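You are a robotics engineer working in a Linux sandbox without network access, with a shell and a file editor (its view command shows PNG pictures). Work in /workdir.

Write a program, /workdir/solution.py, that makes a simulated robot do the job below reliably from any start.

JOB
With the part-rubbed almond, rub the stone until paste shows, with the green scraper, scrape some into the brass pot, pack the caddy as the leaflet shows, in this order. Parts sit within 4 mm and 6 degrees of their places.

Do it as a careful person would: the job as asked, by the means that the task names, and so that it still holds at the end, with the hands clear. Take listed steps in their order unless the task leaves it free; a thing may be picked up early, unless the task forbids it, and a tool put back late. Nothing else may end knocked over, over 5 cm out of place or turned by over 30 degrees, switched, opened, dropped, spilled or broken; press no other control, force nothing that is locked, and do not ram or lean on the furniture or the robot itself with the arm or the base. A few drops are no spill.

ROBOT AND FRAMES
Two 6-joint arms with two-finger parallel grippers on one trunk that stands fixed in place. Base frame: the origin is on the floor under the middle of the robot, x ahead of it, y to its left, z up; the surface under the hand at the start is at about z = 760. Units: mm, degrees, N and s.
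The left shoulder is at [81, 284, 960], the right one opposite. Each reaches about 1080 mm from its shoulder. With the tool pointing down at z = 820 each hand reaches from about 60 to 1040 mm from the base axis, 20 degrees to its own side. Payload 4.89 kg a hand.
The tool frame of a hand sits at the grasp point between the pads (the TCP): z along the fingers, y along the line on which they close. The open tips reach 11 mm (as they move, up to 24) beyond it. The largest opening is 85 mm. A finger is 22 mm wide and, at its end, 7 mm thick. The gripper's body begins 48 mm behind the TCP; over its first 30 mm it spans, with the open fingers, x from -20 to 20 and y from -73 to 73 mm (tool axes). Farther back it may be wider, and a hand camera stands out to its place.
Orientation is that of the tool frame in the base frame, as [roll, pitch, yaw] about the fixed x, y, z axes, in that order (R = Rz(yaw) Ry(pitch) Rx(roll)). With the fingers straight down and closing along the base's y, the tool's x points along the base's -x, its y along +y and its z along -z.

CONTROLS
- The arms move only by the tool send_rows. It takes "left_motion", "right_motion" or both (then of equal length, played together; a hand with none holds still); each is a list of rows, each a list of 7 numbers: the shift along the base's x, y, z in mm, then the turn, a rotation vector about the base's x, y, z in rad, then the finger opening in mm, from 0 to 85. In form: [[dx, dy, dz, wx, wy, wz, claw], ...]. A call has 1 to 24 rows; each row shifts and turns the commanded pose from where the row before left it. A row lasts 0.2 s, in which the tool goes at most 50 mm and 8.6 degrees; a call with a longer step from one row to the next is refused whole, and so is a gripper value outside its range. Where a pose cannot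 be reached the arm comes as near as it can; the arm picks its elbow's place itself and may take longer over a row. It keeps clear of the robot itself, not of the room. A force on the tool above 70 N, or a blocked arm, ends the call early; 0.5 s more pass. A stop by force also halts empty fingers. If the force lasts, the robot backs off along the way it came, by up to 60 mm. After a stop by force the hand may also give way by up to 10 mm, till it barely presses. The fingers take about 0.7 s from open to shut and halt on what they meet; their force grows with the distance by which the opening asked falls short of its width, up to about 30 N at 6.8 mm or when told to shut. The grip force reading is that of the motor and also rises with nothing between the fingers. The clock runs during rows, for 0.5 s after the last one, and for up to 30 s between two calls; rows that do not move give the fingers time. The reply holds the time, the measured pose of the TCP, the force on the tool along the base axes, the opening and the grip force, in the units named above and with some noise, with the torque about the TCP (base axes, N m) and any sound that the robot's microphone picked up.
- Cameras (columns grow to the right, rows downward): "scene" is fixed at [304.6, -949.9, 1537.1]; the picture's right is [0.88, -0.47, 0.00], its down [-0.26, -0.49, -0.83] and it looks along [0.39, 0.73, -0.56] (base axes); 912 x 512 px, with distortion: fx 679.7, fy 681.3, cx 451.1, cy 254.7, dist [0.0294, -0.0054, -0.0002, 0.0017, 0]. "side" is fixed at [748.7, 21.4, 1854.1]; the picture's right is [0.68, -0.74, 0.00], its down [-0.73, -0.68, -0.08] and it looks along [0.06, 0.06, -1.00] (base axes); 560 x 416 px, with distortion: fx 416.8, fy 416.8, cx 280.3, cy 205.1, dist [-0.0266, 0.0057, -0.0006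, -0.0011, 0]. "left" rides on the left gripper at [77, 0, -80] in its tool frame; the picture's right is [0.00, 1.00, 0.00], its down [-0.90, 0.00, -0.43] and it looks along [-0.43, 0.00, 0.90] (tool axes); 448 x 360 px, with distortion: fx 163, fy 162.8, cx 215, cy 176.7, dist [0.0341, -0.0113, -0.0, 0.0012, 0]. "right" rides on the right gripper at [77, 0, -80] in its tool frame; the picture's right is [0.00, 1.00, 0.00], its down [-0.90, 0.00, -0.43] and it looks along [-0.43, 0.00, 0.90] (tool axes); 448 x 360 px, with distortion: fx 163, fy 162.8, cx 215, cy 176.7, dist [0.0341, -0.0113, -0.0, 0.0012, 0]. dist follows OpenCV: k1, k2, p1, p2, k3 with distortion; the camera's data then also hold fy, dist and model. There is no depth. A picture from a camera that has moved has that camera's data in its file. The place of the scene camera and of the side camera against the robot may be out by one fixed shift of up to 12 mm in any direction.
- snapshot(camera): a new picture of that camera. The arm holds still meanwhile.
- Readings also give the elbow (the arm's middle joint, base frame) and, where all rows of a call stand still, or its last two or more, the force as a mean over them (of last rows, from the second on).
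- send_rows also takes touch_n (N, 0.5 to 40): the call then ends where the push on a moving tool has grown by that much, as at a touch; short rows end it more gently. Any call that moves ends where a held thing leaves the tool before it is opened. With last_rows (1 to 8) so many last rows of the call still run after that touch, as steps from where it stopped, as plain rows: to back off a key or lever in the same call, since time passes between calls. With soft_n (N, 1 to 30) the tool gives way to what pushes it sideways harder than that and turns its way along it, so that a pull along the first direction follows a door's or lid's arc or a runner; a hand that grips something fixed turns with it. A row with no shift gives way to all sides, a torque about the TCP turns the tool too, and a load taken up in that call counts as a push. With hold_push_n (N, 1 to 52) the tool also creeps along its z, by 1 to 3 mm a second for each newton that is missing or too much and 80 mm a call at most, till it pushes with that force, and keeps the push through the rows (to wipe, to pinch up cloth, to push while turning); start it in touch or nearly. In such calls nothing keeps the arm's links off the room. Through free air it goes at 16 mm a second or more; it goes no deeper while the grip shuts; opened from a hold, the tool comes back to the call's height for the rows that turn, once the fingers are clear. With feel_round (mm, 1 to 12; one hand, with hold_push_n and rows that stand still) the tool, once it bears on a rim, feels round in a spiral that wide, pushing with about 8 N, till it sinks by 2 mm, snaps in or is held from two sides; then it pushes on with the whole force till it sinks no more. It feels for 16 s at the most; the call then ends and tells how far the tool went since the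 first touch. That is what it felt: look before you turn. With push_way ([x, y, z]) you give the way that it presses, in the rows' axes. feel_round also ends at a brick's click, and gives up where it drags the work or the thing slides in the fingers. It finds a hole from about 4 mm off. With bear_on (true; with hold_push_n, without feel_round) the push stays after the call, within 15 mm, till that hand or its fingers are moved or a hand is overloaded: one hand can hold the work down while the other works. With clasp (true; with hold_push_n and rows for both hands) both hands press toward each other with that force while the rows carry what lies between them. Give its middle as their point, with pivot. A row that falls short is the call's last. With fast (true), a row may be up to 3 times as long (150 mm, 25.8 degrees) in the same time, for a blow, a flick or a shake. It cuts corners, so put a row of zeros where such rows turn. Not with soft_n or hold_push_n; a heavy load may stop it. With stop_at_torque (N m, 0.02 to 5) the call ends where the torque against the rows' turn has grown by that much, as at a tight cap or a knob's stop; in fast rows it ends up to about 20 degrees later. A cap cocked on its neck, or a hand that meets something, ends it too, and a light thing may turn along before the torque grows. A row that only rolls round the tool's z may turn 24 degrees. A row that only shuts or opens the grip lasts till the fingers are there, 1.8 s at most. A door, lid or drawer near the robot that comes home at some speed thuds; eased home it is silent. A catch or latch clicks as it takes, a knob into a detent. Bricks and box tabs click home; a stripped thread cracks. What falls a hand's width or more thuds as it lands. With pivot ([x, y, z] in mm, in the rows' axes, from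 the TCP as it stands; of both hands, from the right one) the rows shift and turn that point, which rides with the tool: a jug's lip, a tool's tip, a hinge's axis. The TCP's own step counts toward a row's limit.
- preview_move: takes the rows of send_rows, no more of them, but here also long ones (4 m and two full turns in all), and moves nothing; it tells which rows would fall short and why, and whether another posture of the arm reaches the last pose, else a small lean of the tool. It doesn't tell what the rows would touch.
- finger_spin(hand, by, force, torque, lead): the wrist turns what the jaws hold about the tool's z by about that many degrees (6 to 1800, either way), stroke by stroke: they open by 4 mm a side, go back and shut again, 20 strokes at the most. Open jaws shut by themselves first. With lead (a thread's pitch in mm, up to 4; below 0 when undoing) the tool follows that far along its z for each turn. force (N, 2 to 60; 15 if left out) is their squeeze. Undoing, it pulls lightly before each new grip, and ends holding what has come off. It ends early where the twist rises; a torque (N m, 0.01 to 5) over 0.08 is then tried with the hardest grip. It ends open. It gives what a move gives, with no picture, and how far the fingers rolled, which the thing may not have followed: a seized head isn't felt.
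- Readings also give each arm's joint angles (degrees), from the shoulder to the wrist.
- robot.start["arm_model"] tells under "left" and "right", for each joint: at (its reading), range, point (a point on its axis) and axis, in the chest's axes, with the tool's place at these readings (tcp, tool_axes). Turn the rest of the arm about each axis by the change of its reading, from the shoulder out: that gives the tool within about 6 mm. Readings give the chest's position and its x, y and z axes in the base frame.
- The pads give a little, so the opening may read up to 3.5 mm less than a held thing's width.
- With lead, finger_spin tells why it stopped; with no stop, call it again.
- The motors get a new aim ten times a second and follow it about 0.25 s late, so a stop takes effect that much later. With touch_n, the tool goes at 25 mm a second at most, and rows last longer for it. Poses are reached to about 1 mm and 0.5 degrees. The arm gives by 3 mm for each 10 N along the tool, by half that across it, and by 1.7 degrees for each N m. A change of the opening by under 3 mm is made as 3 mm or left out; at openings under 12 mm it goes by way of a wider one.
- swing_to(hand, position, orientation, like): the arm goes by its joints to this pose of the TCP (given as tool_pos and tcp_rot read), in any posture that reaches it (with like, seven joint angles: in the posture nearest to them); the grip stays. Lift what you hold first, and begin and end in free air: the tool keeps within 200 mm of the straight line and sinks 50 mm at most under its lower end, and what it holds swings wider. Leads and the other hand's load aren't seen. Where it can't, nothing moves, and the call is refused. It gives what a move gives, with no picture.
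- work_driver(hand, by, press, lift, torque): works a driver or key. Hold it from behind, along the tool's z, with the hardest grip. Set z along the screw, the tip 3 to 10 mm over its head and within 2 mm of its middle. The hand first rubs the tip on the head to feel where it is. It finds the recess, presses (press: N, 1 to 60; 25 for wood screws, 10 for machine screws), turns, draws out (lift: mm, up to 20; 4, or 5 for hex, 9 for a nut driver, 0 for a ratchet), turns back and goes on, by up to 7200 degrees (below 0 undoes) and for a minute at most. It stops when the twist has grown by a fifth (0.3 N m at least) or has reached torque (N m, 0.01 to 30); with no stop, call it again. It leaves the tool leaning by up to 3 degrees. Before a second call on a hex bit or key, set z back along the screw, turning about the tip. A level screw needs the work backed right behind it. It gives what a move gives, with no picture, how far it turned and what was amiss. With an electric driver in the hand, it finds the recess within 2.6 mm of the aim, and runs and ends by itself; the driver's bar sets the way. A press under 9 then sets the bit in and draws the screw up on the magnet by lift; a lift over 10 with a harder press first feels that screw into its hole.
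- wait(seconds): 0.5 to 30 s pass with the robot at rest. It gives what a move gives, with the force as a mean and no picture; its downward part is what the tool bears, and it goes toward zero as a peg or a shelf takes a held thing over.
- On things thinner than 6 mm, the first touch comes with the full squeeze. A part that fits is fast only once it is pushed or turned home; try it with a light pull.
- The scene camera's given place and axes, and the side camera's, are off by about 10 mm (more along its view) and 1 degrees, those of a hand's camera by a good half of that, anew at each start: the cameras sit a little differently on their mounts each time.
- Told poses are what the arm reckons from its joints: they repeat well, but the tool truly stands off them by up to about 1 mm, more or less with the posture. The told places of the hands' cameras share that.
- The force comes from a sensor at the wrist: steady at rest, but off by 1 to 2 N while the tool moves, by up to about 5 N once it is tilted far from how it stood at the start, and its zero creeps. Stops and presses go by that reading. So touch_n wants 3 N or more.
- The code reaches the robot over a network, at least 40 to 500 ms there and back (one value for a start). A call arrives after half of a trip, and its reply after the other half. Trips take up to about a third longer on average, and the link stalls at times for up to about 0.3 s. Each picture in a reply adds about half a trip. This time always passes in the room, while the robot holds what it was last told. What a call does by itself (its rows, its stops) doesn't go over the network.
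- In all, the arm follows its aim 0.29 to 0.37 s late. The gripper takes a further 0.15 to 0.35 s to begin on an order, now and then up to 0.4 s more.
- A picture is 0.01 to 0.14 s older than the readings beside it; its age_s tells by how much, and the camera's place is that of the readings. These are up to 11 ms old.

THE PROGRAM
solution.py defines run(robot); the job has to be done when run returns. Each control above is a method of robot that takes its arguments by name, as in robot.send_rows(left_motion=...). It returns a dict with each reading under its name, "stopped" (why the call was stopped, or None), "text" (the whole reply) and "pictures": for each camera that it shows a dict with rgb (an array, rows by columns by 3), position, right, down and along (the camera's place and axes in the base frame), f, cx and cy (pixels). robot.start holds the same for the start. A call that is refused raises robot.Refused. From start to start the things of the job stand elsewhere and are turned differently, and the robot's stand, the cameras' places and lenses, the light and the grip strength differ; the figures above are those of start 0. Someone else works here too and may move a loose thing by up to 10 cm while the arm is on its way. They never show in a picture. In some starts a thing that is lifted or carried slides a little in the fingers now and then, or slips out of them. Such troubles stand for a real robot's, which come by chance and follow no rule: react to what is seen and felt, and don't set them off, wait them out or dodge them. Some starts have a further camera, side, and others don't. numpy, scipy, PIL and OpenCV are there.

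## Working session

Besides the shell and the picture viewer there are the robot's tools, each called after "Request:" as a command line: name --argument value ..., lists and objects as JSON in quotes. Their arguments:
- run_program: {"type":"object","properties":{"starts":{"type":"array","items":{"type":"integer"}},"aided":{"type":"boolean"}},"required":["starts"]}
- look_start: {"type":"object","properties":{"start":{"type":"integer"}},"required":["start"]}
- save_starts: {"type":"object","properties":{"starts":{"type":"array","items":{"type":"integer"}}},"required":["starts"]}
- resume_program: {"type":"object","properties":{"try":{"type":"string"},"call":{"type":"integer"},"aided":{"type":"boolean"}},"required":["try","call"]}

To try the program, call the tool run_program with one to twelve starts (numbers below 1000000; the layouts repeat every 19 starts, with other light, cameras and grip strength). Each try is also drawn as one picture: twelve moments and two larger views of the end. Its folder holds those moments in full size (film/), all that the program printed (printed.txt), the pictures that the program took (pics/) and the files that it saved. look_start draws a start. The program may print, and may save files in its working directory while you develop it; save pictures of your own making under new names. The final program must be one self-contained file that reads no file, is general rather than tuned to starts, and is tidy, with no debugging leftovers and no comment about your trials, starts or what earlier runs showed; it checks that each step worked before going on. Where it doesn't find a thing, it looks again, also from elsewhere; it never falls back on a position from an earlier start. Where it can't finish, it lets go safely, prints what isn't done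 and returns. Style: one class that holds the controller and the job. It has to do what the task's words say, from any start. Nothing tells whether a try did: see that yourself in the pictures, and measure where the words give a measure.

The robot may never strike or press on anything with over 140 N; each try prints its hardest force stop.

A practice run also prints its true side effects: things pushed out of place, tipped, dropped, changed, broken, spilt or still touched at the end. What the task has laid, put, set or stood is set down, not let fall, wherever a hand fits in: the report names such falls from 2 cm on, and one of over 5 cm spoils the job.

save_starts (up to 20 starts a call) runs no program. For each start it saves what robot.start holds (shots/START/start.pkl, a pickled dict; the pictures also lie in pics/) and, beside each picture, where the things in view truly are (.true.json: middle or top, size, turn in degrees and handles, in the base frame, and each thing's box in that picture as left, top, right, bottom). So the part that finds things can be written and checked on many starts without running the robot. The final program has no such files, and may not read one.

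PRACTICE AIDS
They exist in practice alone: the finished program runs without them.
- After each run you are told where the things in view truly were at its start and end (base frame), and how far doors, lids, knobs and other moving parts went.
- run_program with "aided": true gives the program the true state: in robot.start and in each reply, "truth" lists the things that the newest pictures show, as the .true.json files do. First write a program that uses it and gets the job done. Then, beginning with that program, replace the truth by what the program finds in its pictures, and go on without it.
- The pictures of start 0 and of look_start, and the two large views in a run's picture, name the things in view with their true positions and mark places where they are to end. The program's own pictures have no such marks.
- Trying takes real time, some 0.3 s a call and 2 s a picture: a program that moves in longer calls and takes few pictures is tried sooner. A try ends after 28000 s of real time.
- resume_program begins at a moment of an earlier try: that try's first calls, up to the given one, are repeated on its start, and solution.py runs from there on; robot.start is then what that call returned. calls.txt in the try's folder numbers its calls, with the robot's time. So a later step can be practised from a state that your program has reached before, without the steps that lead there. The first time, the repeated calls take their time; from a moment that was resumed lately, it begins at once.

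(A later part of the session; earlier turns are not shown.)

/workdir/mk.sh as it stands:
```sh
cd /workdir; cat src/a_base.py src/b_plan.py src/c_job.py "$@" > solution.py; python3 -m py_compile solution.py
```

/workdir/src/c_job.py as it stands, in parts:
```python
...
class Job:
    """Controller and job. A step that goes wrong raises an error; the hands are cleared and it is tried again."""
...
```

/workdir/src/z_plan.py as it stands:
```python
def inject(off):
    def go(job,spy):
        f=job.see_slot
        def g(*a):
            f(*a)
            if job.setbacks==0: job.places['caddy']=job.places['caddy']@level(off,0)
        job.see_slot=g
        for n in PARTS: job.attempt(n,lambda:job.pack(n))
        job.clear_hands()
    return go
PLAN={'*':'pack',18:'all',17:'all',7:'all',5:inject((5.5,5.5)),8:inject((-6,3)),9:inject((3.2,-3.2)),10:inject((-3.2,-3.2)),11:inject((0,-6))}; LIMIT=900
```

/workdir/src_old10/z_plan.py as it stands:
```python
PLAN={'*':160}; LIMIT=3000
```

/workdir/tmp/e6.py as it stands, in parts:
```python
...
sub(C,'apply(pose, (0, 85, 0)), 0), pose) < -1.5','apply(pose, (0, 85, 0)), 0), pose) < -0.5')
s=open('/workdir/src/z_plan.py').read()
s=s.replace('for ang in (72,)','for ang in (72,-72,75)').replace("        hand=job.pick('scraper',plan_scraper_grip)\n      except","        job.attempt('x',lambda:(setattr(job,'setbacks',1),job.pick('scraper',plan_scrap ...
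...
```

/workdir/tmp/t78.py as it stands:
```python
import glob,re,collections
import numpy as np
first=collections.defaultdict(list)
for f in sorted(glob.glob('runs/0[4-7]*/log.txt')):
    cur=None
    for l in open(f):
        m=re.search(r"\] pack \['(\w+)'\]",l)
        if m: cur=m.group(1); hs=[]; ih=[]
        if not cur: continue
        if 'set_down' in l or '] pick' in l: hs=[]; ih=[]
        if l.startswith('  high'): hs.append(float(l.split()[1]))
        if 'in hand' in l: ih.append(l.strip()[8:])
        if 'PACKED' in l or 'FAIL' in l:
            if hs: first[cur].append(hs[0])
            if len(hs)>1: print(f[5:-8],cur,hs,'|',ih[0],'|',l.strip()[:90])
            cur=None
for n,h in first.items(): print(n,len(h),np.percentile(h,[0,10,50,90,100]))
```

Request:
run_program --starts '[2013,397,311,117,20,128,24,27,28,29,30,40]' --aided true

```text
start 2013: the program ran to its end; ended at 816 s after 356 calls; force stops 0; side effects: none; picture: runs/077_start2013/film.png
truly, at the start (base frame, mm): part-rubbed almond middle [904.0, -157.0, 779.0], turned 144.0 degrees; rubbing stone middle [908.0, -142.0, 769.0], turned -94.0 degrees; green scraper middle [713.0, 49.0, 767.0], turned 1.0 degrees; brass pot middle [876.0, -283.0, 773.0], turned -103.0 degrees; teak caddy middle [720.0, -130.0, 769.0], turned -87.0 degrees; face-pack spatula middle [720.0, -485.0, 764.0], turned -96.0 degrees; sandalwood stick middle [734.0, 108.0, 768.0], turned 149.0 degrees; turmeric root middle [728.0, 168.0, 767.0], turned -7.0 degrees; nutmeg middle [735.0, 241.0, 769.0], turned -13.0 degrees; pot lid middle [724.0, -365.0, 773.0], turned -100.0 degrees; almond middle [823.0, 65.0, 764.0], turned -49.0 degrees; almond middle [826.0, 212.0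, 764.0], turned 31.0 degrees; small steel bowl middle [881.0, -403.0, 775.0], turned -89.0 degrees; almond middle [857.0, 130.0, 768.0], turned 106.0 degrees; wide steel bowl middle [872.0, 127.0, 776.0], turned -89.0 degrees; almond middle [873.0, 113.0, 768.0], turned -69.0 degrees
truly, at the end (base frame, mm): part-rubbed almond middle [896.0, -176.0, 779.0], turned 148.0 degrees; rubbing stone middle [909.0, -143.0, 769.0], turned -94.0 degrees; green scraper middle [719.0, -50.0, 777.0], turned -87.0 degrees; brass pot middle [738.0, -237.0, 783.0], turned -102.0 degrees; teak caddy middle [720.0, -130.0, 769.0], turned -87.0 degrees; face-pack spatula middle [759.0, -53.0, 774.0], turned -87.0 degrees; sandalwood stick middle [679.0, -35.0, 778.0], turned 92.0 degrees; turmeric root middle [683.0, -136.0, 777.0], turned -88.0 degrees; nutmeg middle [751.0, -169.0, 779.0], turned -88.0 degrees; pot lid middle [737.0, -238.0, 803.0], turned -99.0 degrees; right table drawer middle [714.0, -466.0, 645.0], slid to 0.0 (shut 0.0, open 300.0)
truly, parts that move: right table drawer slides from 0 (shut) to 300 (open) mm: 0 at the start, 0 to 0 on the way, 0 at the end
Trying to pack the lid: the lid slipped out of the fingers
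Done.

start 397: the program ran to its end; ended at 808 s after 347 calls; force stops 0; side effects: none; picture: runs/077_start397/film.png
truly, at the start (base frame, mm): part-rubbed almond middle [789.0, -202.0, 779.0], turned 149.0 degrees; rubbing stone middle [791.0, -188.0, 769.0], turned -89.0 degrees; green scraper middle [529.0, -42.0, 767.0], turned 14.0 degrees; brass pot middle [690.0, -403.0, 773.0], turned -92.0 degrees; teak caddy middle [582.0, -246.0, 769.0], turned -97.0 degrees; face-pack spatula middle [504.0, -569.0, 764.0], turned -110.0 degrees; sandalwood stick middle [592.0, 52.0, 768.0], turned 8.0 degrees; turmeric root middle [601.0, 101.0, 767.0], turned -5.0 degrees; nutmeg middle [579.0, 169.0, 769.0], turned -4.0 degrees; pot lid middle [584.0, -474.0, 773.0], turned -89.0 degrees; small steel bowl middle [720.0, -497.0, 775.0], turned -94.0 degrees; almond middle [713.0, 121.0, 764.0], turned 26.0 degrees; almond middle [737.0, 36.0, 768.0], turned 101.0 degrees; almond middle [699.0, -26.0, 764.0], turned -54.0 degrees; wide steel bowl middle [753.0, 32.0, 776.0], turned -94.0 degrees; almond middle [757.0, 47.0, 768.0], turned 76.0 degrees
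truly, at the end (base frame, mm): part-rubbed almond middle [780.0, -221.0, 779.0], turned 151.0 degrees; rubbing stone middle [792.0, -188.0, 769.0], turned -89.0 degrees; green scraper middle [594.0, -168.0, 777.0], turned -98.0 degrees; brass pot middle [580.0, -354.0, 783.0], turned -92.0 degrees; teak caddy middle [582.0, -246.0, 769.0], turned -97.0 degrees; face-pack spatula middle [632.0, -176.0, 774.0], turned -97.0 degrees; sandalwood stick middle [558.0, -145.0, 778.0], turned -98.0 degrees; turmeric root middle [546.0, -245.0, 777.0], turned -98.0 degrees; nutmeg middle [604.0, -289.0, 779.0], turned -99.0 degrees; pot lid middle [580.0, -355.0, 803.0], turned -89.0 degrees; small steel bowl middle [720.0, -497.0, 775.0], turned -94.0 degrees; teaspoon middle [722.0, -628.0, 767.0], turned -8.0 degrees; lid middle [761.0, -715.0, 800.0], turned -94.0 degrees; little glass jar middle [761.0, -715.0, 781.0], turned -94.0 degrees; sponge middle [711.0, -872.0, 776.0]
Done.

start 311: the program ran to its end; ended at 986 s after 424 calls; force stops 0; side effects: none; picture: runs/077_start311/film.png
truly, at the start (base frame, mm): part-rubbed almond middle [909.0, -246.0, 779.0], turned 129.0 degrees; rubbing stone middle [916.0, -234.0, 769.0], turned -109.0 degrees; green scraper middle [667.0, 4.0, 767.0], turned -3.0 degrees; brass pot middle [844.0, -373.0, 773.0], turned -104.0 degrees; teak caddy middle [655.0, -200.0, 769.0], turned -127.0 degrees; face-pack spatula middle [645.0, -519.0, 764.0], turned -169.0 degrees; sandalwood stick middle [694.0, 57.0, 768.0], turned 150.0 degrees; turmeric root middle [708.0, 131.0, 767.0], turned 19.0 degrees; nutmeg middle [736.0, 189.0, 769.0], turned -18.0 degrees; pot lid middle [703.0, -422.0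, 773.0], turned -95.0 degrees; small steel bowl middle [831.0, -475.0, 775.0], turned -96.0 degrees; almond middle [854.0, 142.0, 764.0], turned 24.0 degrees; right table drawer middle [658.0, -516.0, 645.0], slid to 0.0 (shut 0.0, open 300.0); almond middle [833.0, -4.0, 764.0], turned -56.0 degrees
truly, at the end (base frame, mm): part-rubbed almond middle [893.0, -264.0, 779.0], turned 130.0 degrees; rubbing stone middle [918.0, -238.0, 769.0], turned -112.0 degrees; green scraper middle [704.0, -138.0, 777.0], turned -127.0 degrees; brass pot middle [601.0, -293.0, 783.0], turned -107.0 degrees; teak caddy middle [655.0, -200.0, 769.0], turned -127.0 degrees; face-pack spatula middle [733.0, -164.0, 774.0], turned -126.0 degrees; sandalwood stick middle [683.0, -101.0, 778.0], turned 53.0 degrees; turmeric root middle [623.0, -181.0, 777.0], turned -127.0 degrees; nutmeg middle [654.0, -249.0, 779.0], turned -128.0 degrees; pot lid middle [601.0, -293.0, 803.0], turned -95.0 degrees; right table drawer middle [658.0, -516.0, 645.0], slid to 0.0 (shut 0.0, open 300.0); small steel bowl middle [831.0, -475.0, 775.0], turned -96.0 degrees; teaspoon middle [827.0, -606.0, 767.0], turned -10.0 degrees
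truly, parts that move: right table drawer slides from 0 (shut) to 300 (open) mm: 0 at the start, 0 to 0 on the way, 0 at the end
Trying to scrape paste into the pot: the scraper slipped out of the fingers
Trying to scrape paste into the pot: the scraper slipped out of the fingers
Done.

start 117: the program ran to its end; ended at 279 s after 176 calls; force stops 0; side effects: none; picture: runs/077_start117/film.png
truly, at the start (base frame, mm): part-rubbed almond middle [887.0, -77.0, 779.0], turned 121.0 degrees; rubbing stone middle [896.0, -65.0, 769.0], turned -117.0 degrees; green scraper middle [672.0, 77.0, 767.0], turned 172.0 degrees; brass pot middle [805.0, -251.0, 773.0], turned -83.0 degrees; teak caddy middle [659.0, -120.0, 769.0], turned -106.0 degrees; face-pack spatula middle [574.0, -424.0, 764.0], turned -93.0 degrees; sandalwood stick middle [688.0, 165.0, 768.0], turned 15.0 degrees; turmeric root middle [704.0, 234.0, 767.0], turned -3.0 degrees; nutmeg middle [685.0, 288.0, 769.0], turned 12.0 degrees; pot lid middle [695.0, -333.0, 773.0], turned -84.0 degrees; almond middle [798.0, 101.0, 764.0], turned -55.0 degrees; almond middle [838.0, 163.0, 768.0], turned 100.0 degrees; almond middle [816.0, 247.0, 764.0], turned 25.0 degrees; wide steel bowl middle [853.0, 158.0, 776.0], turned -95.0 degrees; almond middle [852.0, 144.0, 768.0], turned -75.0 degrees; almond middle [857.0, 173.0, 768.0], turned 75.0 degrees
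truly, at the end (base frame, mm): part-rubbed almond middle [887.0, -77.0, 779.0], turned 121.0 degrees; rubbing stone middle [896.0, -65.0, 769.0], turned -117.0 degrees; green scraper middle [683.0, -46.0, 777.0], turned -106.0 degrees; brass pot middle [640.0, -228.0, 783.0], turned -83.0 degrees; teak caddy middle [659.0, -120.0, 769.0], turned -106.0 degrees; face-pack spatula middle [719.0, -60.0, 774.0], turned -107.0 degrees; sandalwood stick middle [651.0, -18.0, 778.0], turned -107.0 degrees; turmeric root middle [623.0, -114.0, 777.0], turned -107.0 degrees; nutmeg middle [675.0, -167.0, 779.0], turned -107.0 degrees; pot lid middle [641.0, -228.0, 803.0], turned -84.0 degrees; sponge middle [792.0, -745.0, 776.0]; lid middle [845.0, -589.0, 800.0], turned -95.0 degrees; right table drawer middle [636.0, -416.0, 645.0], slid to 0.0 (shut 0.0, open 300.0); little glass jar middle [845.0, -589.0, 781.0], turned -95.0 degrees; teaspoon middle [807.0, -501.0, 767.0], turned -9.0 degrees
truly, parts that move: right table drawer slides from 0 (shut) to 300 (open) mm: 0 at the start, 0 to 0 on the way, 0 at the end

start 20: the program ran to its end; ended at 268 s after 167 calls; force stops 0; side effects: none; picture: runs/077_start20/film.png
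truly, at the start (base frame, mm): part-rubbed almond middle [973.0, 1.0, 779.0], turned 157.0 degrees; rubbing stone middle [974.0, 16.0, 769.0], turned -81.0 degrees; green scraper middle [736.0, 148.0, 767.0], turned -174.0 degrees; brass pot middle [899.0, -197.0, 773.0], turned -91.0 degrees; teak caddy middle [758.0, -52.0, 769.0], turned -90.0 degrees; face-pack spatula middle [769.0, -372.0, 764.0], turned 163.0 degrees; sandalwood stick middle [716.0, 233.0, 768.0], turned -10.0 degrees; turmeric root middle [742.0, 297.0, 767.0], turned 19.0 degrees; nutmeg middle [722.0, 349.0, 769.0], turned 7.0 degrees; pot lid middle [848.0, -283.0, 773.0], turned -81.0 degrees; almond middle [856.0, 332.0, 764.0], turned 36.0 degrees; almond middle [867.0, 185.0, 764.0], turned -44.0 degrees; left table drawer middle [739.0, 272.0, 645.0], slid to 0.0 (shut 0.0, open 300.0); almond middle [895.0, 253.0, 768.0], turned 111.0 degrees; wide steel bowl middle [910.0, 251.0, 776.0], turned -84.0 degrees; almond middle [911.0, 267.0, 768.0], turned 86.0 degrees
truly, at the end (base frame, mm): part-rubbed almond middle [973.0, 1.0, 779.0], turned 157.0 degrees; rubbing stone middle [974.0, 16.0, 769.0], turned -81.0 degrees; green scraper middle [760.0, 27.0, 777.0], turned -90.0 degrees; brass pot middle [770.0, -160.0, 783.0], turned -91.0 degrees; teak caddy middle [758.0, -52.0, 769.0], turned -90.0 degrees; face-pack spatula middle [800.0, 22.0, 774.0], turned -90.0 degrees; sandalwood stick middle [722.0, 43.0, 778.0], turned -90.0 degrees; turmeric root middle [721.0, -56.0, 777.0], turned -90.0 degrees; nutmeg middle [787.0, -92.0, 779.0], turned -92.0 degrees; pot lid middle [770.0, -161.0, 803.0], turned -81.0 degrees
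truly, parts that move: left table drawer slides from 0 (shut) to 300 (open) mm: 0 at the start, 0 to 0 on the way, 0 at the end; right table drawer slides from 0 (shut) to 300 (open) mm: 0 at the start, 0 to 0 on the way, 0 at the end

start 128: the program ran to its end; ended at 520 s after 293 calls; force stops 0; side effects: none; picture: runs/077_start128/film.png
truly, at the start (base frame, mm): part-rubbed almond middle [924.0, -33.0, 779.0], turned 116.0 degrees; rubbing stone middle [934.0, -22.0, 769.0], turned -122.0 degrees; green scraper middle [645.0, 119.0, 767.0], turned 168.0 degrees; brass pot middle [808.0, -229.0, 773.0], turned -96.0 degrees; teak caddy middle [675.0, -73.0, 769.0], turned -89.0 degrees; face-pack spatula middle [703.0, -404.0, 764.0], turned 4.0 degrees; sandalwood stick middle [652.0, 184.0, 768.0], turned 178.0 degrees; turmeric root middle [688.0, 270.0, 767.0], turned 11.0 degrees; nutmeg middle [720.0, 310.0, 769.0], turned 12.0 degrees; pot lid middle [703.0, -315.0, 773.0], turned -95.0 degrees; almond middle [811.0, 292.0, 764.0], turned 32.0 degrees; small steel bowl middle [872.0, -322.0, 775.0], turned -88.0 degrees; almond middle [843.0, 210.0, 768.0], turned 107.0 degrees; almond middle [861.0, 223.0, 768.0], turned 82.0 degrees; wide steel bowl middle [858.0, 207.0, 776.0], turned -88.0 degrees; hand mirror middle [845.0, 532.0, 766.0], turned -80.0 degrees
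truly, at the end (base frame, mm): part-rubbed almond middle [924.0, -33.0, 779.0], turned 116.0 degrees; rubbing stone middle [934.0, -22.0, 769.0], turned -122.0 degrees; green scraper middle [623.0, -3.0, 777.0], turned -87.0 degrees; brass pot middle [642.0, -189.0, 783.0], turned -97.0 degrees; teak caddy middle [624.0, -82.0, 769.0], turned -87.0 degrees; face-pack spatula middle [662.0, -5.0, 774.0], turned -88.0 degrees; sandalwood stick middle [583.0, 12.0, 778.0], turned 93.0 degrees; turmeric root middle [588.0, -89.0, 777.0], turned -87.0 degrees; nutmeg middle [654.0, -121.0, 779.0], turned -88.0 degrees; pot lid middle [642.0, -189.0, 803.0], turned -95.0 degrees
truly, parts that move: right table drawer slides from 0 (shut) to 300 (open) mm: 0 at the start, 0 to 0 on the way, 0 at the end; left table drawer slides from 0 (shut) to 300 (open) mm: 0 at the start, 0 to 0 on the way, 0 at the end
trouble 14 the caddy's lettering does not agree between the pictures
trouble 189 the scraper does not sink into its place
trouble 263 the spatula does not sink into its place

start 24: the program ran to its end; ended at 44 s after 22 calls; force stops 0; side effects: none; picture: runs/077_start24/film.png
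truly, at the start (base frame, mm): part-rubbed almond middle [900.0, -176.0, 779.0], turned 122.0 degrees; rubbing stone middle [908.0, -164.0, 769.0], turned -116.0 degrees; green scraper middle [720.0, 11.0, 767.0], turned 1.0 degrees; brass pot middle [804.0, -363.0, 773.0], turned -68.0 degrees; teak caddy middle [628.0, -182.0, 769.0], turned 105.0 degrees; face-pack spatula middle [598.0, -519.0, 764.0], turned 154.0 degrees; sandalwood stick middle [699.0, 73.0, 768.0], turned -21.0 degrees; turmeric root middle [741.0, 133.0, 767.0], turned 7.0 degrees; nutmeg middle [696.0, 188.0, 769.0], turned -30.0 degrees; pot lid middle [688.0, -416.0, 773.0], turned -111.0 degrees; small steel bowl middle [817.0, -458.0, 775.0], turned -96.0 degrees; teaspoon middle [814.0, -588.0, 767.0], turned -10.0 degrees; lid middle [850.0, -677.0, 800.0], turned -96.0 degrees; little glass jar middle [850.0, -677.0, 781.0], turned -96.0 degrees; almond middle [834.0, 160.0, 764.0], turned 24.0 degrees; almond middle [813.0, 14.0, 764.0], turned -56.0 degrees
truly, at the end (base frame, mm): part-rubbed almond middle [900.0, -176.0, 779.0], turned 122.0 degrees; rubbing stone middle [908.0, -164.0, 769.0], turned -116.0 degrees; green scraper middle [720.0, 11.0, 767.0], turned 1.0 degrees; brass pot middle [804.0, -363.0, 773.0], turned -68.0 degrees; teak caddy middle [628.0, -182.0, 769.0], turned 105.0 degrees; face-pack spatula middle [598.0, -519.0, 764.0], turned 154.0 degrees; sandalwood stick middle [699.0, 73.0, 768.0], turned -21.0 degrees; turmeric root middle [741.0, 133.0, 767.0], turned 7.0 degrees; nutmeg middle [696.0, 188.0, 769.0], turned -30.0 degrees; pot lid middle [688.0, -416.0, 773.0], turned -111.0 degrees; right table drawer middle [644.0, -501.0, 645.0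], slid to 0.0 (shut 0.0, open 300.0); teaspoon middle [814.0, -588.0, 767.0], turned -10.0 degrees; small steel bowl middle [817.0, -458.0, 775.0], turned -96.0 degrees; lid middle [850.0, -677.0, 800.0], turned -96.0 degrees
truly, parts that move: right table drawer slides from 0 (shut) to 300 (open) mm: 0 at the start, 0 to 0 on the way, 0 at the end
.<locals>.go.<locals>.g'
Trying to turmeric: Can't get local object 'inject.<locals>.go.<locals>.g'
Trying to turmeric: Can't get local object 'inject.<locals>.go.<locals>.g'
Trying to turmeric: Can't get local object 'inject.<locals>.go.<locals>.g'
Trying to sandalwood: Can't get local object 'inject.<locals>.go.<locals>.g'
Trying to sandalwood: Can't get local object 'inject.<locals>.go.<locals>.g'
Trying to sandalwood: Can't get local object 'inject.<locals>.go.<locals>.g'
Trying to sandalwood: Can't get local object 'inject.<locals>.go.<locals>.g'
Trying to sandalwood: Can't get local object 'inject.<locals>.go.<locals>.g'
Trying to sandalwood: Can't get local object 'inject.<locals>.go.<locals>.g'
Trying to sandalwood: Can't get local object 'inject.<locals>.go.<locals>.g'
Trying to sandalwood: Can't get local object 'inject.<locals>.go.<locals>.g'
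Trying to sandalwood: Can't get local object 'inject.<locals>.go.<locals>.g'
Trying to sandalwood: Can't get local object 'inject.<locals>.go.<locals>.g'
Trying to scraper: Can't get local object 'inject.<locals>.go.<locals>.g'
Trying to scraper: Can't get local object 'inject.<locals>.go.<locals>.g'
Trying to scraper: Can't get local object 'inject.<locals>.go.<locals>.g'
Trying to scraper: Can't get local object 'inject.<locals>.go.<locals>.g'
Trying to scraper: Can't get local object 'inject.<locals>.go.<locals>.g'
Trying to scraper: Can't get local object 'inject.<locals>.go.<locals>.g'
Trying to scraper: Can't get local object 'inject.<locals>.go.<locals>.g'
Trying to scraper: Can't get local object 'inject.<locals>.go.<locals>.g'
Trying to scraper: Can't get local object 'inject.<locals>.go.<locals>.g'
Trying to scraper: Can't get local object 'inject.<locals>.go.<locals>.g'
Trying to spatula: Can't get local object 'inject.<locals>.go.<locals>.g'
Trying to spatula: Can't get local object 'inject.<locals>.go.<locals>.g'
Trying to spatula: Can't get local object 'inject.<locals>.go.<locals>.g'
Trying to spatula: Can't get local object 'inject.<locals>.go.<locals>.g'
Trying to spatula: Can't get local object 'inject.<locals>.go.<locals>.g'
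Trying to spatula: Can't get local object 'inject.<locals>.go.<locals>.g'
Trying to spatula: Can't get local object 'inject.<locals>.go.<locals>.g'
Trying to spatula: Can't get local object 'inject.<locals>.go.<locals>.g'
Trying to spatula: Can't get local object 'inject.<locals>.go.<locals>.g'
Trying to spatula: Can't get local object 'inject.<locals>.go.<locals>.g'

start 27: the program ran to its end; ended at 43 s after 21 calls; force stops 0; side effects: none; picture: runs/077_start27/film.png
truly, at the start (base frame, mm): part-rubbed almond middle [933.0, -2.0, 779.0], turned 143.0 degrees; rubbing stone middle [937.0, 12.0, 769.0], turned -95.0 degrees; green scraper middle [657.0, 200.0, 767.0], turned 0.0 degrees; brass pot middle [809.0, -135.0, 773.0], turned -100.0 degrees; teak caddy middle [676.0, -18.0, 769.0], turned -84.0 degrees; face-pack spatula middle [683.0, -356.0, 764.0], turned -155.0 degrees; sandalwood stick middle [701.0, 253.0, 768.0], turned 10.0 degrees; turmeric root middle [731.0, 310.0, 767.0], turned -33.0 degrees; nutmeg middle [716.0, 366.0, 769.0], turned 0.0 degrees; pot lid middle [685.0, -228.0, 773.0], turned -97.0 degrees; almond middle [829.0, 337.0, 764.0], turned 29.0 degrees; almond middle [856.0, 253.0, 768.0], turned 104.0 degrees; almond middle [820.0, 190.0, 764.0], turned -51.0 degrees; wide steel bowl middle [872.0, 250.0, 776.0], turned -91.0 degrees; almond middle [875.0, 265.0, 768.0], turned 79.0 degrees; almond middle [871.0, 236.0, 768.0], turned -71.0 degrees
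truly, at the end (base frame, mm): part-rubbed almond middle [933.0, -2.0, 779.0], turned 143.0 degrees; rubbing stone middle [937.0, 12.0, 769.0], turned -95.0 degrees; green scraper middle [657.0, 200.0, 767.0], turned 0.0 degrees; brass pot middle [809.0, -135.0, 773.0], turned -100.0 degrees; teak caddy middle [676.0, -18.0, 769.0], turned -84.0 degrees; face-pack spatula middle [683.0, -356.0, 764.0], turned -155.0 degrees; sandalwood stick middle [701.0, 253.0, 768.0], turned 10.0 degrees; turmeric root middle [731.0, 310.0, 767.0], turned -33.0 degrees; nutmeg middle [716.0, 366.0, 769.0], turned 0.0 degrees; pot lid middle [685.0, -228.0, 773.0], turned -97.0 degrees
.<locals>.go.<locals>.g'
Trying to turmeric: Can't get local object 'inject.<locals>.go.<locals>.g'
Trying to turmeric: Can't get local object 'inject.<locals>.go.<locals>.g'
Trying to turmeric: Can't get local object 'inject.<locals>.go.<locals>.g'
Trying to sandalwood: Can't get local object 'inject.<locals>.go.<locals>.g'
Trying to sandalwood: Can't get local object 'inject.<locals>.go.<locals>.g'
Trying to sandalwood: Can't get local object 'inject.<locals>.go.<locals>.g'
Trying to sandalwood: Can't get local object 'inject.<locals>.go.<locals>.g'
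Trying to sandalwood: Can't get local object 'inject.<locals>.go.<locals>.g'
Trying to sandalwood: Can't get local object 'inject.<locals>.go.<locals>.g'
Trying to sandalwood: Can't get local object 'inject.<locals>.go.<locals>.g'
Trying to sandalwood: Can't get local object 'inject.<locals>.go.<locals>.g'
Trying to sandalwood: Can't get local object 'inject.<locals>.go.<locals>.g'
Trying to sandalwood: Can't get local object 'inject.<locals>.go.<locals>.g'
Trying to scraper: Can't get local object 'inject.<locals>.go.<locals>.g'
Trying to scraper: Can't get local object 'inject.<locals>.go.<locals>.g'
Trying to scraper: Can't get local object 'inject.<locals>.go.<locals>.g'
Trying to scraper: Can't get local object 'inject.<locals>.go.<locals>.g'
Trying to scraper: Can't get local object 'inject.<locals>.go.<locals>.g'
Trying to scraper: Can't get local object 'inject.<locals>.go.<locals>.g'
Trying to scraper: Can't get local object 'inject.<locals>.go.<locals>.g'
Trying to scraper: Can't get local object 'inject.<locals>.go.<locals>.g'
Trying to scraper: Can't get local object 'inject.<locals>.go.<locals>.g'
Trying to scraper: Can't get local object 'inject.<locals>.go.<locals>.g'
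Trying to spatula: Can't get local object 'inject.<locals>.go.<locals>.g'
Trying to spatula: Can't get local object 'inject.<locals>.go.<locals>.g'
Trying to spatula: Can't get local object 'inject.<locals>.go.<locals>.g'
Trying to spatula: Can't get local object 'inject.<locals>.go.<locals>.g'
Trying to spatula: Can't get local object 'inject.<locals>.go.<locals>.g'
Trying to spatula: Can't get local object 'inject.<locals>.go.<locals>.g'
Trying to spatula: Can't get local object 'inject.<locals>.go.<locals>.g'
Trying to spatula: Can't get local object 'inject.<locals>.go.<locals>.g'
Trying to spatula: Can't get local object 'inject.<locals>.go.<locals>.g'
Trying to spatula: Can't get local object 'inject.<locals>.go.<locals>.g'

start 28: the program ran to its end; ended at 44 s after 22 calls; force stops 0; side effects: none; picture: runs/077_start28/film.png
truly, at the start (base frame, mm): part-rubbed almond middle [919.0, -46.0, 779.0], turned 133.0 degrees; rubbing stone middle [925.0, -33.0, 769.0], turned -105.0 degrees; green scraper middle [709.0, 105.0, 767.0], turned 167.0 degrees; brass pot middle [870.0, -246.0, 773.0], turned -111.0 degrees; teak caddy middle [686.0, -113.0, 769.0], turned -89.0 degrees; face-pack spatula middle [744.0, -419.0, 764.0], turned -29.0 degrees; sandalwood stick middle [700.0, 181.0, 768.0], turned 14.0 degrees; turmeric root middle [737.0, 250.0, 767.0], turned -12.0 degrees; nutmeg middle [734.0, 316.0, 769.0], turned -8.0 degrees; pot lid middle [731.0, -322.0, 773.0], turned -83.0 degrees; small steel bowl middle [890.0, -335.0, 775.0], turned -89.0 degrees; almond middle [833.0, 280.0, 764.0], turned 31.0 degrees; almond middle [830.0, 132.0, 764.0], turned -49.0 degrees; right table drawer middle [723.0, -399.0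, 645.0], slid to 0.0 (shut 0.0, open 300.0); almond middle [864.0, 198.0, 768.0], turned 106.0 degrees; left table drawer middle [711.0, 231.0, 645.0], slid to 0.0 (shut 0.0, open 300.0)
truly, at the end (base frame, mm): part-rubbed almond middle [919.0, -46.0, 779.0], turned 133.0 degrees; rubbing stone middle [925.0, -33.0, 769.0], turned -105.0 degrees; green scraper middle [709.0, 105.0, 767.0], turned 167.0 degrees; brass pot middle [870.0, -246.0, 773.0], turned -111.0 degrees; teak caddy middle [686.0, -113.0, 769.0], turned -89.0 degrees; face-pack spatula middle [744.0, -419.0, 764.0], turned -29.0 degrees; sandalwood stick middle [700.0, 181.0, 768.0], turned 14.0 degrees; turmeric root middle [737.0, 250.0, 767.0], turned -12.0 degrees; nutmeg middle [734.0, 316.0, 769.0], turned -8.0 degrees; pot lid middle [731.0, -322.0, 773.0], turned -83.0 degrees
truly, parts that move: right table drawer slides from 0 (shut) to 300 (open) mm: 0 at the start, 0 to 0 on the way, 0 at the end; left table drawer slides from 0 (shut) to 300 (open) mm: 0 at the start, 0 to 0 on the way, 0 at the end
.<locals>.go.<locals>.g'
Trying to turmeric: Can't get local object 'inject.<locals>.go.<locals>.g'
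Trying to turmeric: Can't get local object 'inject.<locals>.go.<locals>.g'
Trying to turmeric: Can't get local object 'inject.<locals>.go.<locals>.g'
Trying to sandalwood: Can't get local object 'inject.<locals>.go.<locals>.g'
Trying to sandalwood: Can't get local object 'inject.<locals>.go.<locals>.g'
Trying to sandalwood: Can't get local object 'inject.<locals>.go.<locals>.g'
Trying to sandalwood: Can't get local object 'inject.<locals>.go.<locals>.g'
Trying to sandalwood: Can't get local object 'inject.<locals>.go.<locals>.g'
Trying to sandalwood: Can't get local object 'inject.<locals>.go.<locals>.g'
Trying to sandalwood: Can't get local object 'inject.<locals>.go.<locals>.g'
Trying to sandalwood: Can't get local object 'inject.<locals>.go.<locals>.g'
Trying to sandalwood: Can't get local object 'inject.<locals>.go.<locals>.g'
Trying to sandalwood: Can't get local object 'inject.<locals>.go.<locals>.g'
Trying to scraper: Can't get local object 'inject.<locals>.go.<locals>.g'
Trying to scraper: Can't get local object 'inject.<locals>.go.<locals>.g'
Trying to scraper: Can't get local object 'inject.<locals>.go.<locals>.g'
Trying to scraper: Can't get local object 'inject.<locals>.go.<locals>.g'
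Trying to scraper: Can't get local object 'inject.<locals>.go.<locals>.g'
Trying to scraper: Can't get local object 'inject.<locals>.go.<locals>.g'
Trying to scraper: Can't get local object 'inject.<locals>.go.<locals>.g'
Trying to scraper: Can't get local object 'inject.<locals>.go.<locals>.g'
Trying to scraper: Can't get local object 'inject.<locals>.go.<locals>.g'
Trying to scraper: Can't get local object 'inject.<locals>.go.<locals>.g'
Trying to spatula: Can't get local object 'inject.<locals>.go.<locals>.g'
Trying to spatula: Can't get local object 'inject.<locals>.go.<locals>.g'
Trying to spatula: Can't get local object 'inject.<locals>.go.<locals>.g'
Trying to spatula: Can't get local object 'inject.<locals>.go.<locals>.g'
Trying to spatula: Can't get local object 'inject.<locals>.go.<locals>.g'
Trying to spatula: Can't get local object 'inject.<locals>.go.<locals>.g'
Trying to spatula: Can't get local object 'inject.<locals>.go.<locals>.g'
Trying to spatula: Can't get local object 'inject.<locals>.go.<locals>.g'
Trying to spatula: Can't get local object 'inject.<locals>.go.<locals>.g'
Trying to spatula: Can't get local object 'inject.<locals>.go.<locals>.g'

start 29: the program ran to its end; ended at 44 s after 22 calls; force stops 0; side effects: none; picture: runs/077_start29/film.png
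truly, at the start (base frame, mm): part-rubbed almond middle [846.0, -130.0, 779.0], turned 137.0 degrees; rubbing stone middle [851.0, -116.0, 769.0], turned -101.0 degrees; green scraper middle [667.0, 83.0, 767.0], turned -9.0 degrees; brass pot middle [816.0, -266.0, 773.0], turned -95.0 degrees; teak caddy middle [616.0, -126.0, 769.0], turned -111.0 degrees; face-pack spatula middle [676.0, -447.0, 764.0], turned 173.0 degrees; sandalwood stick middle [605.0, 152.0, 768.0], turned 31.0 degrees; turmeric root middle [657.0, 216.0, 767.0], turned -3.0 degrees; nutmeg middle [669.0, 285.0, 769.0], turned 5.0 degrees; pot lid middle [664.0, -343.0, 773.0], turned -95.0 degrees; almond middle [768.0, 247.0, 764.0], turned 30.0 degrees; almond middle [798.0, 165.0, 768.0], turned 105.0 degrees; almond middle [763.0, 100.0, 764.0], turned -50.0 degrees; wide steel bowl middle [814.0, 161.0, 776.0], turned -90.0 degrees; almond middle [816.0, 177.0, 768.0], turned 80.0 degrees; almond middle [814.0, 147.0, 768.0], turned -70.0 degrees
truly, at the end (base frame, mm): part-rubbed almond middle [846.0, -130.0, 779.0], turned 137.0 degrees; rubbing stone middle [851.0, -116.0, 769.0], turned -101.0 degrees; green scraper middle [667.0, 83.0, 767.0], turned -9.0 degrees; brass pot middle [816.0, -266.0, 773.0], turned -95.0 degrees; teak caddy middle [616.0, -126.0, 769.0], turned -111.0 degrees; face-pack spatula middle [676.0, -447.0, 764.0], turned 173.0 degrees; sandalwood stick middle [605.0, 152.0, 768.0], turned 31.0 degrees; turmeric root middle [657.0, 216.0, 767.0], turned -3.0 degrees; nutmeg middle [669.0, 285.0, 769.0], turned 5.0 degrees; pot lid middle [664.0, -343.0, 773.0], turned -95.0 degrees; right table drawer middle [648.0, -429.0, 645.0], slid to 0.0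 (shut 0.0, open 300.0); hand mirror middle [807.0, 486.0, 766.0], turned -82.0 degrees; lid middle [871.0, -583.0, 800.0], turned -90.0 degrees
truly, parts that move: right table drawer slides from 0 (shut) to 300 (open) mm: 0 at the start, 0 to 0 on the way, 0 at the end
.<locals>.go.<locals>.g'
Trying to turmeric: Can't get local object 'inject.<locals>.go.<locals>.g'
Trying to turmeric: Can't get local object 'inject.<locals>.go.<locals>.g'
Trying to turmeric: Can't get local object 'inject.<locals>.go.<locals>.g'
Trying to sandalwood: Can't get local object 'inject.<locals>.go.<locals>.g'
Trying to sandalwood: Can't get local object 'inject.<locals>.go.<locals>.g'
Trying to sandalwood: Can't get local object 'inject.<locals>.go.<locals>.g'
Trying to sandalwood: Can't get local object 'inject.<locals>.go.<locals>.g'
Trying to sandalwood: Can't get local object 'inject.<locals>.go.<locals>.g'
Trying to sandalwood: Can't get local object 'inject.<locals>.go.<locals>.g'
Trying to sandalwood: Can't get local object 'inject.<locals>.go.<locals>.g'
Trying to sandalwood: Can't get local object 'inject.<locals>.go.<locals>.g'
Trying to sandalwood: Can't get local object 'inject.<locals>.go.<locals>.g'
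Trying to sandalwood: Can't get local object 'inject.<locals>.go.<locals>.g'
Trying to scraper: Can't get local object 'inject.<locals>.go.<locals>.g'
Trying to scraper: Can't get local object 'inject.<locals>.go.<locals>.g'
Trying to scraper: Can't get local object 'inject.<locals>.go.<locals>.g'
Trying to scraper: Can't get local object 'inject.<locals>.go.<locals>.g'
Trying to scraper: Can't get local object 'inject.<locals>.go.<locals>.g'
Trying to scraper: Can't get local object 'inject.<locals>.go.<locals>.g'
Trying to scraper: Can't get local object 'inject.<locals>.go.<locals>.g'
Trying to scraper: Can't get local object 'inject.<locals>.go.<locals>.g'
Trying to scraper: Can't get local object 'inject.<locals>.go.<locals>.g'
Trying to scraper: Can't get local object 'inject.<locals>.go.<locals>.g'
Trying to spatula: Can't get local object 'inject.<locals>.go.<locals>.g'
Trying to spatula: Can't get local object 'inject.<locals>.go.<locals>.g'
Trying to spatula: Can't get local object 'inject.<locals>.go.<locals>.g'
Trying to spatula: Can't get local object 'inject.<locals>.go.<locals>.g'
Trying to spatula: Can't get local object 'inject.<locals>.go.<locals>.g'
Trying to spatula: Can't get local object 'inject.<locals>.go.<locals>.g'
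Trying to spatula: Can't get local object 'inject.<locals>.go.<locals>.g'
Trying to spatula: Can't get local object 'inject.<locals>.go.<locals>.g'
Trying to spatula: Can't get local object 'inject.<locals>.go.<locals>.g'
Trying to spatula: Can't get local object 'inject.<locals>.go.<locals>.g'

start 30: the program ran to its end; ended at 54 s after 22 calls; force stops 0; side effects: none; picture: runs/077_start30/film.png
truly, at the start (base frame, mm): part-rubbed almond middle [850.0, 43.0, 779.0], turned -173.0 degrees; rubbing stone middle [843.0, 56.0, 769.0], turned -51.0 degrees; green scraper middle [520.0, 149.0, 767.0], turned -153.0 degrees; brass pot middle [737.0, -158.0, 773.0], turned -104.0 degrees; teak caddy middle [603.0, -62.0, 769.0], turned -88.0 degrees; face-pack spatula middle [651.0, -345.0, 764.0], turned 8.0 degrees; sandalwood stick middle [560.0, 254.0, 768.0], turned -163.0 degrees; turmeric root middle [599.0, 316.0, 767.0], turned -17.0 degrees; nutmeg middle [592.0, 366.0, 769.0], turned -10.0 degrees; pot lid middle [688.0, -268.0, 773.0], turned -71.0 degrees; almond middle [701.0, 203.0, 764.0], turned -43.0 degrees; almond middle [728.0, 271.0, 768.0], turned 112.0 degrees; almond middle [689.0, 350.0, 764.0], turned 37.0 degrees; wide steel bowl middle [744.0, 270.0, 776.0], turned -83.0 degrees; almond middle [746.0, 256.0, 768.0], turned -63.0 degrees; almond middle [745.0, 286.0, 768.0], turned 87.0 degrees
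truly, at the end (base frame, mm): part-rubbed almond middle [850.0, 43.0, 779.0], turned -173.0 degrees; rubbing stone middle [843.0, 56.0, 769.0], turned -51.0 degrees; green scraper middle [520.0, 149.0, 767.0], turned -153.0 degrees; brass pot middle [737.0, -158.0, 773.0], turned -104.0 degrees; teak caddy middle [603.0, -62.0, 769.0], turned -88.0 degrees; face-pack spatula middle [651.0, -345.0, 764.0], turned 8.0 degrees; sandalwood stick middle [560.0, 254.0, 768.0], turned -163.0 degrees; turmeric root middle [599.0, 316.0, 767.0], turned -17.0 degrees; nutmeg middle [592.0, 366.0, 769.0], turned -10.0 degrees; pot lid middle [688.0, -268.0, 773.0], turned -71.0 degrees; hand mirror middle [701.0, 592.0, 766.0], turned -75.0 degrees; almond middle [689.0, 350.0, 764.0], turned 37.0 degrees
.<locals>.go.<locals>.g'
Trying to turmeric: Can't get local object 'inject.<locals>.go.<locals>.g'
Trying to turmeric: Can't get local object 'inject.<locals>.go.<locals>.g'
Trying to turmeric: Can't get local object 'inject.<locals>.go.<locals>.g'
Trying to sandalwood: Can't get local object 'inject.<locals>.go.<locals>.g'
Trying to sandalwood: Can't get local object 'inject.<locals>.go.<locals>.g'
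Trying to sandalwood: Can't get local object 'inject.<locals>.go.<locals>.g'
Trying to sandalwood: Can't get local object 'inject.<locals>.go.<locals>.g'
Trying to sandalwood: Can't get local object 'inject.<locals>.go.<locals>.g'
Trying to sandalwood: Can't get local object 'inject.<locals>.go.<locals>.g'
Trying to sandalwood: Can't get local object 'inject.<locals>.go.<locals>.g'
Trying to sandalwood: Can't get local object 'inject.<locals>.go.<locals>.g'
Trying to sandalwood: Can't get local object 'inject.<locals>.go.<locals>.g'
Trying to sandalwood: Can't get local object 'inject.<locals>.go.<locals>.g'
Trying to scraper: Can't get local object 'inject.<locals>.go.<locals>.g'
Trying to scraper: Can't get local object 'inject.<locals>.go.<locals>.g'
Trying to scraper: Can't get local object 'inject.<locals>.go.<locals>.g'
Trying to scraper: Can't get local object 'inject.<locals>.go.<locals>.g'
Trying to scraper: Can't get local object 'inject.<locals>.go.<locals>.g'
Trying to scraper: Can't get local object 'inject.<locals>.go.<locals>.g'
Trying to scraper: Can't get local object 'inject.<locals>.go.<locals>.g'
Trying to scraper: Can't get local object 'inject.<locals>.go.<locals>.g'
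Trying to scraper: Can't get local object 'inject.<locals>.go.<locals>.g'
Trying to scraper: Can't get local object 'inject.<locals>.go.<locals>.g'
Trying to spatula: Can't get local object 'inject.<locals>.go.<locals>.g'
Trying to spatula: Can't get local object 'inject.<locals>.go.<locals>.g'
Trying to spatula: Can't get local object 'inject.<locals>.go.<locals>.g'
Trying to spatula: Can't get local object 'inject.<locals>.go.<locals>.g'
Trying to spatula: Can't get local object 'inject.<locals>.go.<locals>.g'
Trying to spatula: Can't get local object 'inject.<locals>.go.<locals>.g'
Trying to spatula: Can't get local object 'inject.<locals>.go.<locals>.g'
Trying to spatula: Can't get local object 'inject.<locals>.go.<locals>.g'
Trying to spatula: Can't get local object 'inject.<locals>.go.<locals>.g'
Trying to spatula: Can't get local object 'inject.<locals>.go.<locals>.g'

start 40: the program ran to its end; ended at 271 s after 165 calls; force stops 0; side effects: none; picture: runs/077_start40/film.png
truly, at the start (base frame, mm): part-rubbed almond middle [874.0, -19.0, 779.0], turned -175.0 degrees; rubbing stone middle [868.0, -6.0, 769.0], turned -53.0 degrees; green scraper middle [632.0, 135.0, 767.0], turned -14.0 degrees; brass pot middle [783.0, -191.0, 773.0], turned -80.0 degrees; teak caddy middle [608.0, -102.0, 769.0], turned 71.0 degrees; face-pack spatula middle [721.0, -397.0, 764.0], turned -4.0 degrees; sandalwood stick middle [646.0, 201.0, 768.0], turned 11.0 degrees; turmeric root middle [590.0, 239.0, 767.0], turned 23.0 degrees; nutmeg middle [620.0, 295.0, 769.0], turned -27.0 degrees; pot lid middle [687.0, -313.0, 773.0], turned -86.0 degrees; almond middle [732.0, 291.0, 764.0], turned 37.0 degrees; almond middle [771.0, 212.0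, 768.0], turned 112.0 degrees; almond middle [744.0, 143.0, 764.0], turned -43.0 degrees; wide steel bowl middle [787.0, 210.0, 776.0], turned -83.0 degrees; almond middle [788.0, 226.0, 768.0], turned 87.0 degrees; almond middle [789.0, 196.0, 768.0], turned -63.0 degrees
truly, at the end (base frame, mm): part-rubbed almond middle [874.0, -19.0, 779.0], turned -175.0 degrees; rubbing stone middle [868.0, -6.0, 769.0], turned -53.0 degrees; green scraper middle [581.0, -174.0, 777.0], turned 71.0 degrees; brass pot middle [631.0, 4.0, 783.0], turned -80.0 degrees; teak caddy middle [608.0, -102.0, 769.0], turned 71.0 degrees; face-pack spatula middle [545.0, -159.0, 774.0], turned 71.0 degrees; sandalwood stick middle [612.0, -205.0, 778.0], turned 71.0 degrees; turmeric root middle [644.0, -109.0, 777.0], turned 71.0 degrees; nutmeg middle [594.0, -55.0, 779.0], turned 71.0 degrees; pot lid middle [631.0, 5.0, 803.0], turned -83.0 degrees; hand mirror middle [744.0, 532.0, 766.0], turned -75.0 degrees
```

```bash
cd /workdir; sed -i "s#runs/0\[4-7\]\*/log.txt#runs/'+__import__('sys').argv[1]+'*/log.txt#" tmp/t78.py; python3 tmp/t78.py 077; for s in 2013 397 311 117 20 128 40; do echo $s $(ls runs/077_start$s | grep -c see_slot) $(ls runs/077_start$s | grep -c locate_caddy); done
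python3 - <<'E'
s=open('/workdir/src/z_plan.py').read()
s=s.replace("f=job.see_slot","f=Job.see_slot").replace("job.see_slot=g","Job.see_slot=g")
open('/workdir/src/z_plan.py','w').write(s)
E
sh mk.sh src/z_dbg.py src/z_plan.py
```

```text
077_start128 scraper [3.8, 3.6, 3.3, 3.6, 3.6, 3.7, 3.7, 3.3, 7.2] | scraper off [-1.3  0. ] yaw 0.0 foot -4.2 tilt 2 | FAIL 189 the scraper does not sink into its place
077_start128 spatula [4.7, 4.0, 2.9, 2.9, 2.8, 2.9, 2.9, 2.8, 2.8] | spatula off [ 1.1 -0.4] yaw 0.3 foot -4.8 tilt 1 | FAIL 263 the spatula does not sink into its place
pot 7 [-0.1  -0.04  0.1   0.18  0.3 ]
lid 7 [-0.1  -0.04  0.1   0.7   1.  ]
nutmeg 7 [0.3  0.6  1.6  2.26 2.5 ]
turmeric 7 [0.   0.   0.1  0.24 0.3 ]
sandalwood 7 [-1.2  -0.54 -0.1   0.04  0.1 ]
scraper 8 [-0.2  -0.2   0.05  1.42  3.8 ]
spatula 8 [0.   0.07 0.25 1.62 4.7 ]
2013 7 2
397 7 1
311 7 1
117 7 1
20 8 2
128 9 4
40 7 1
```

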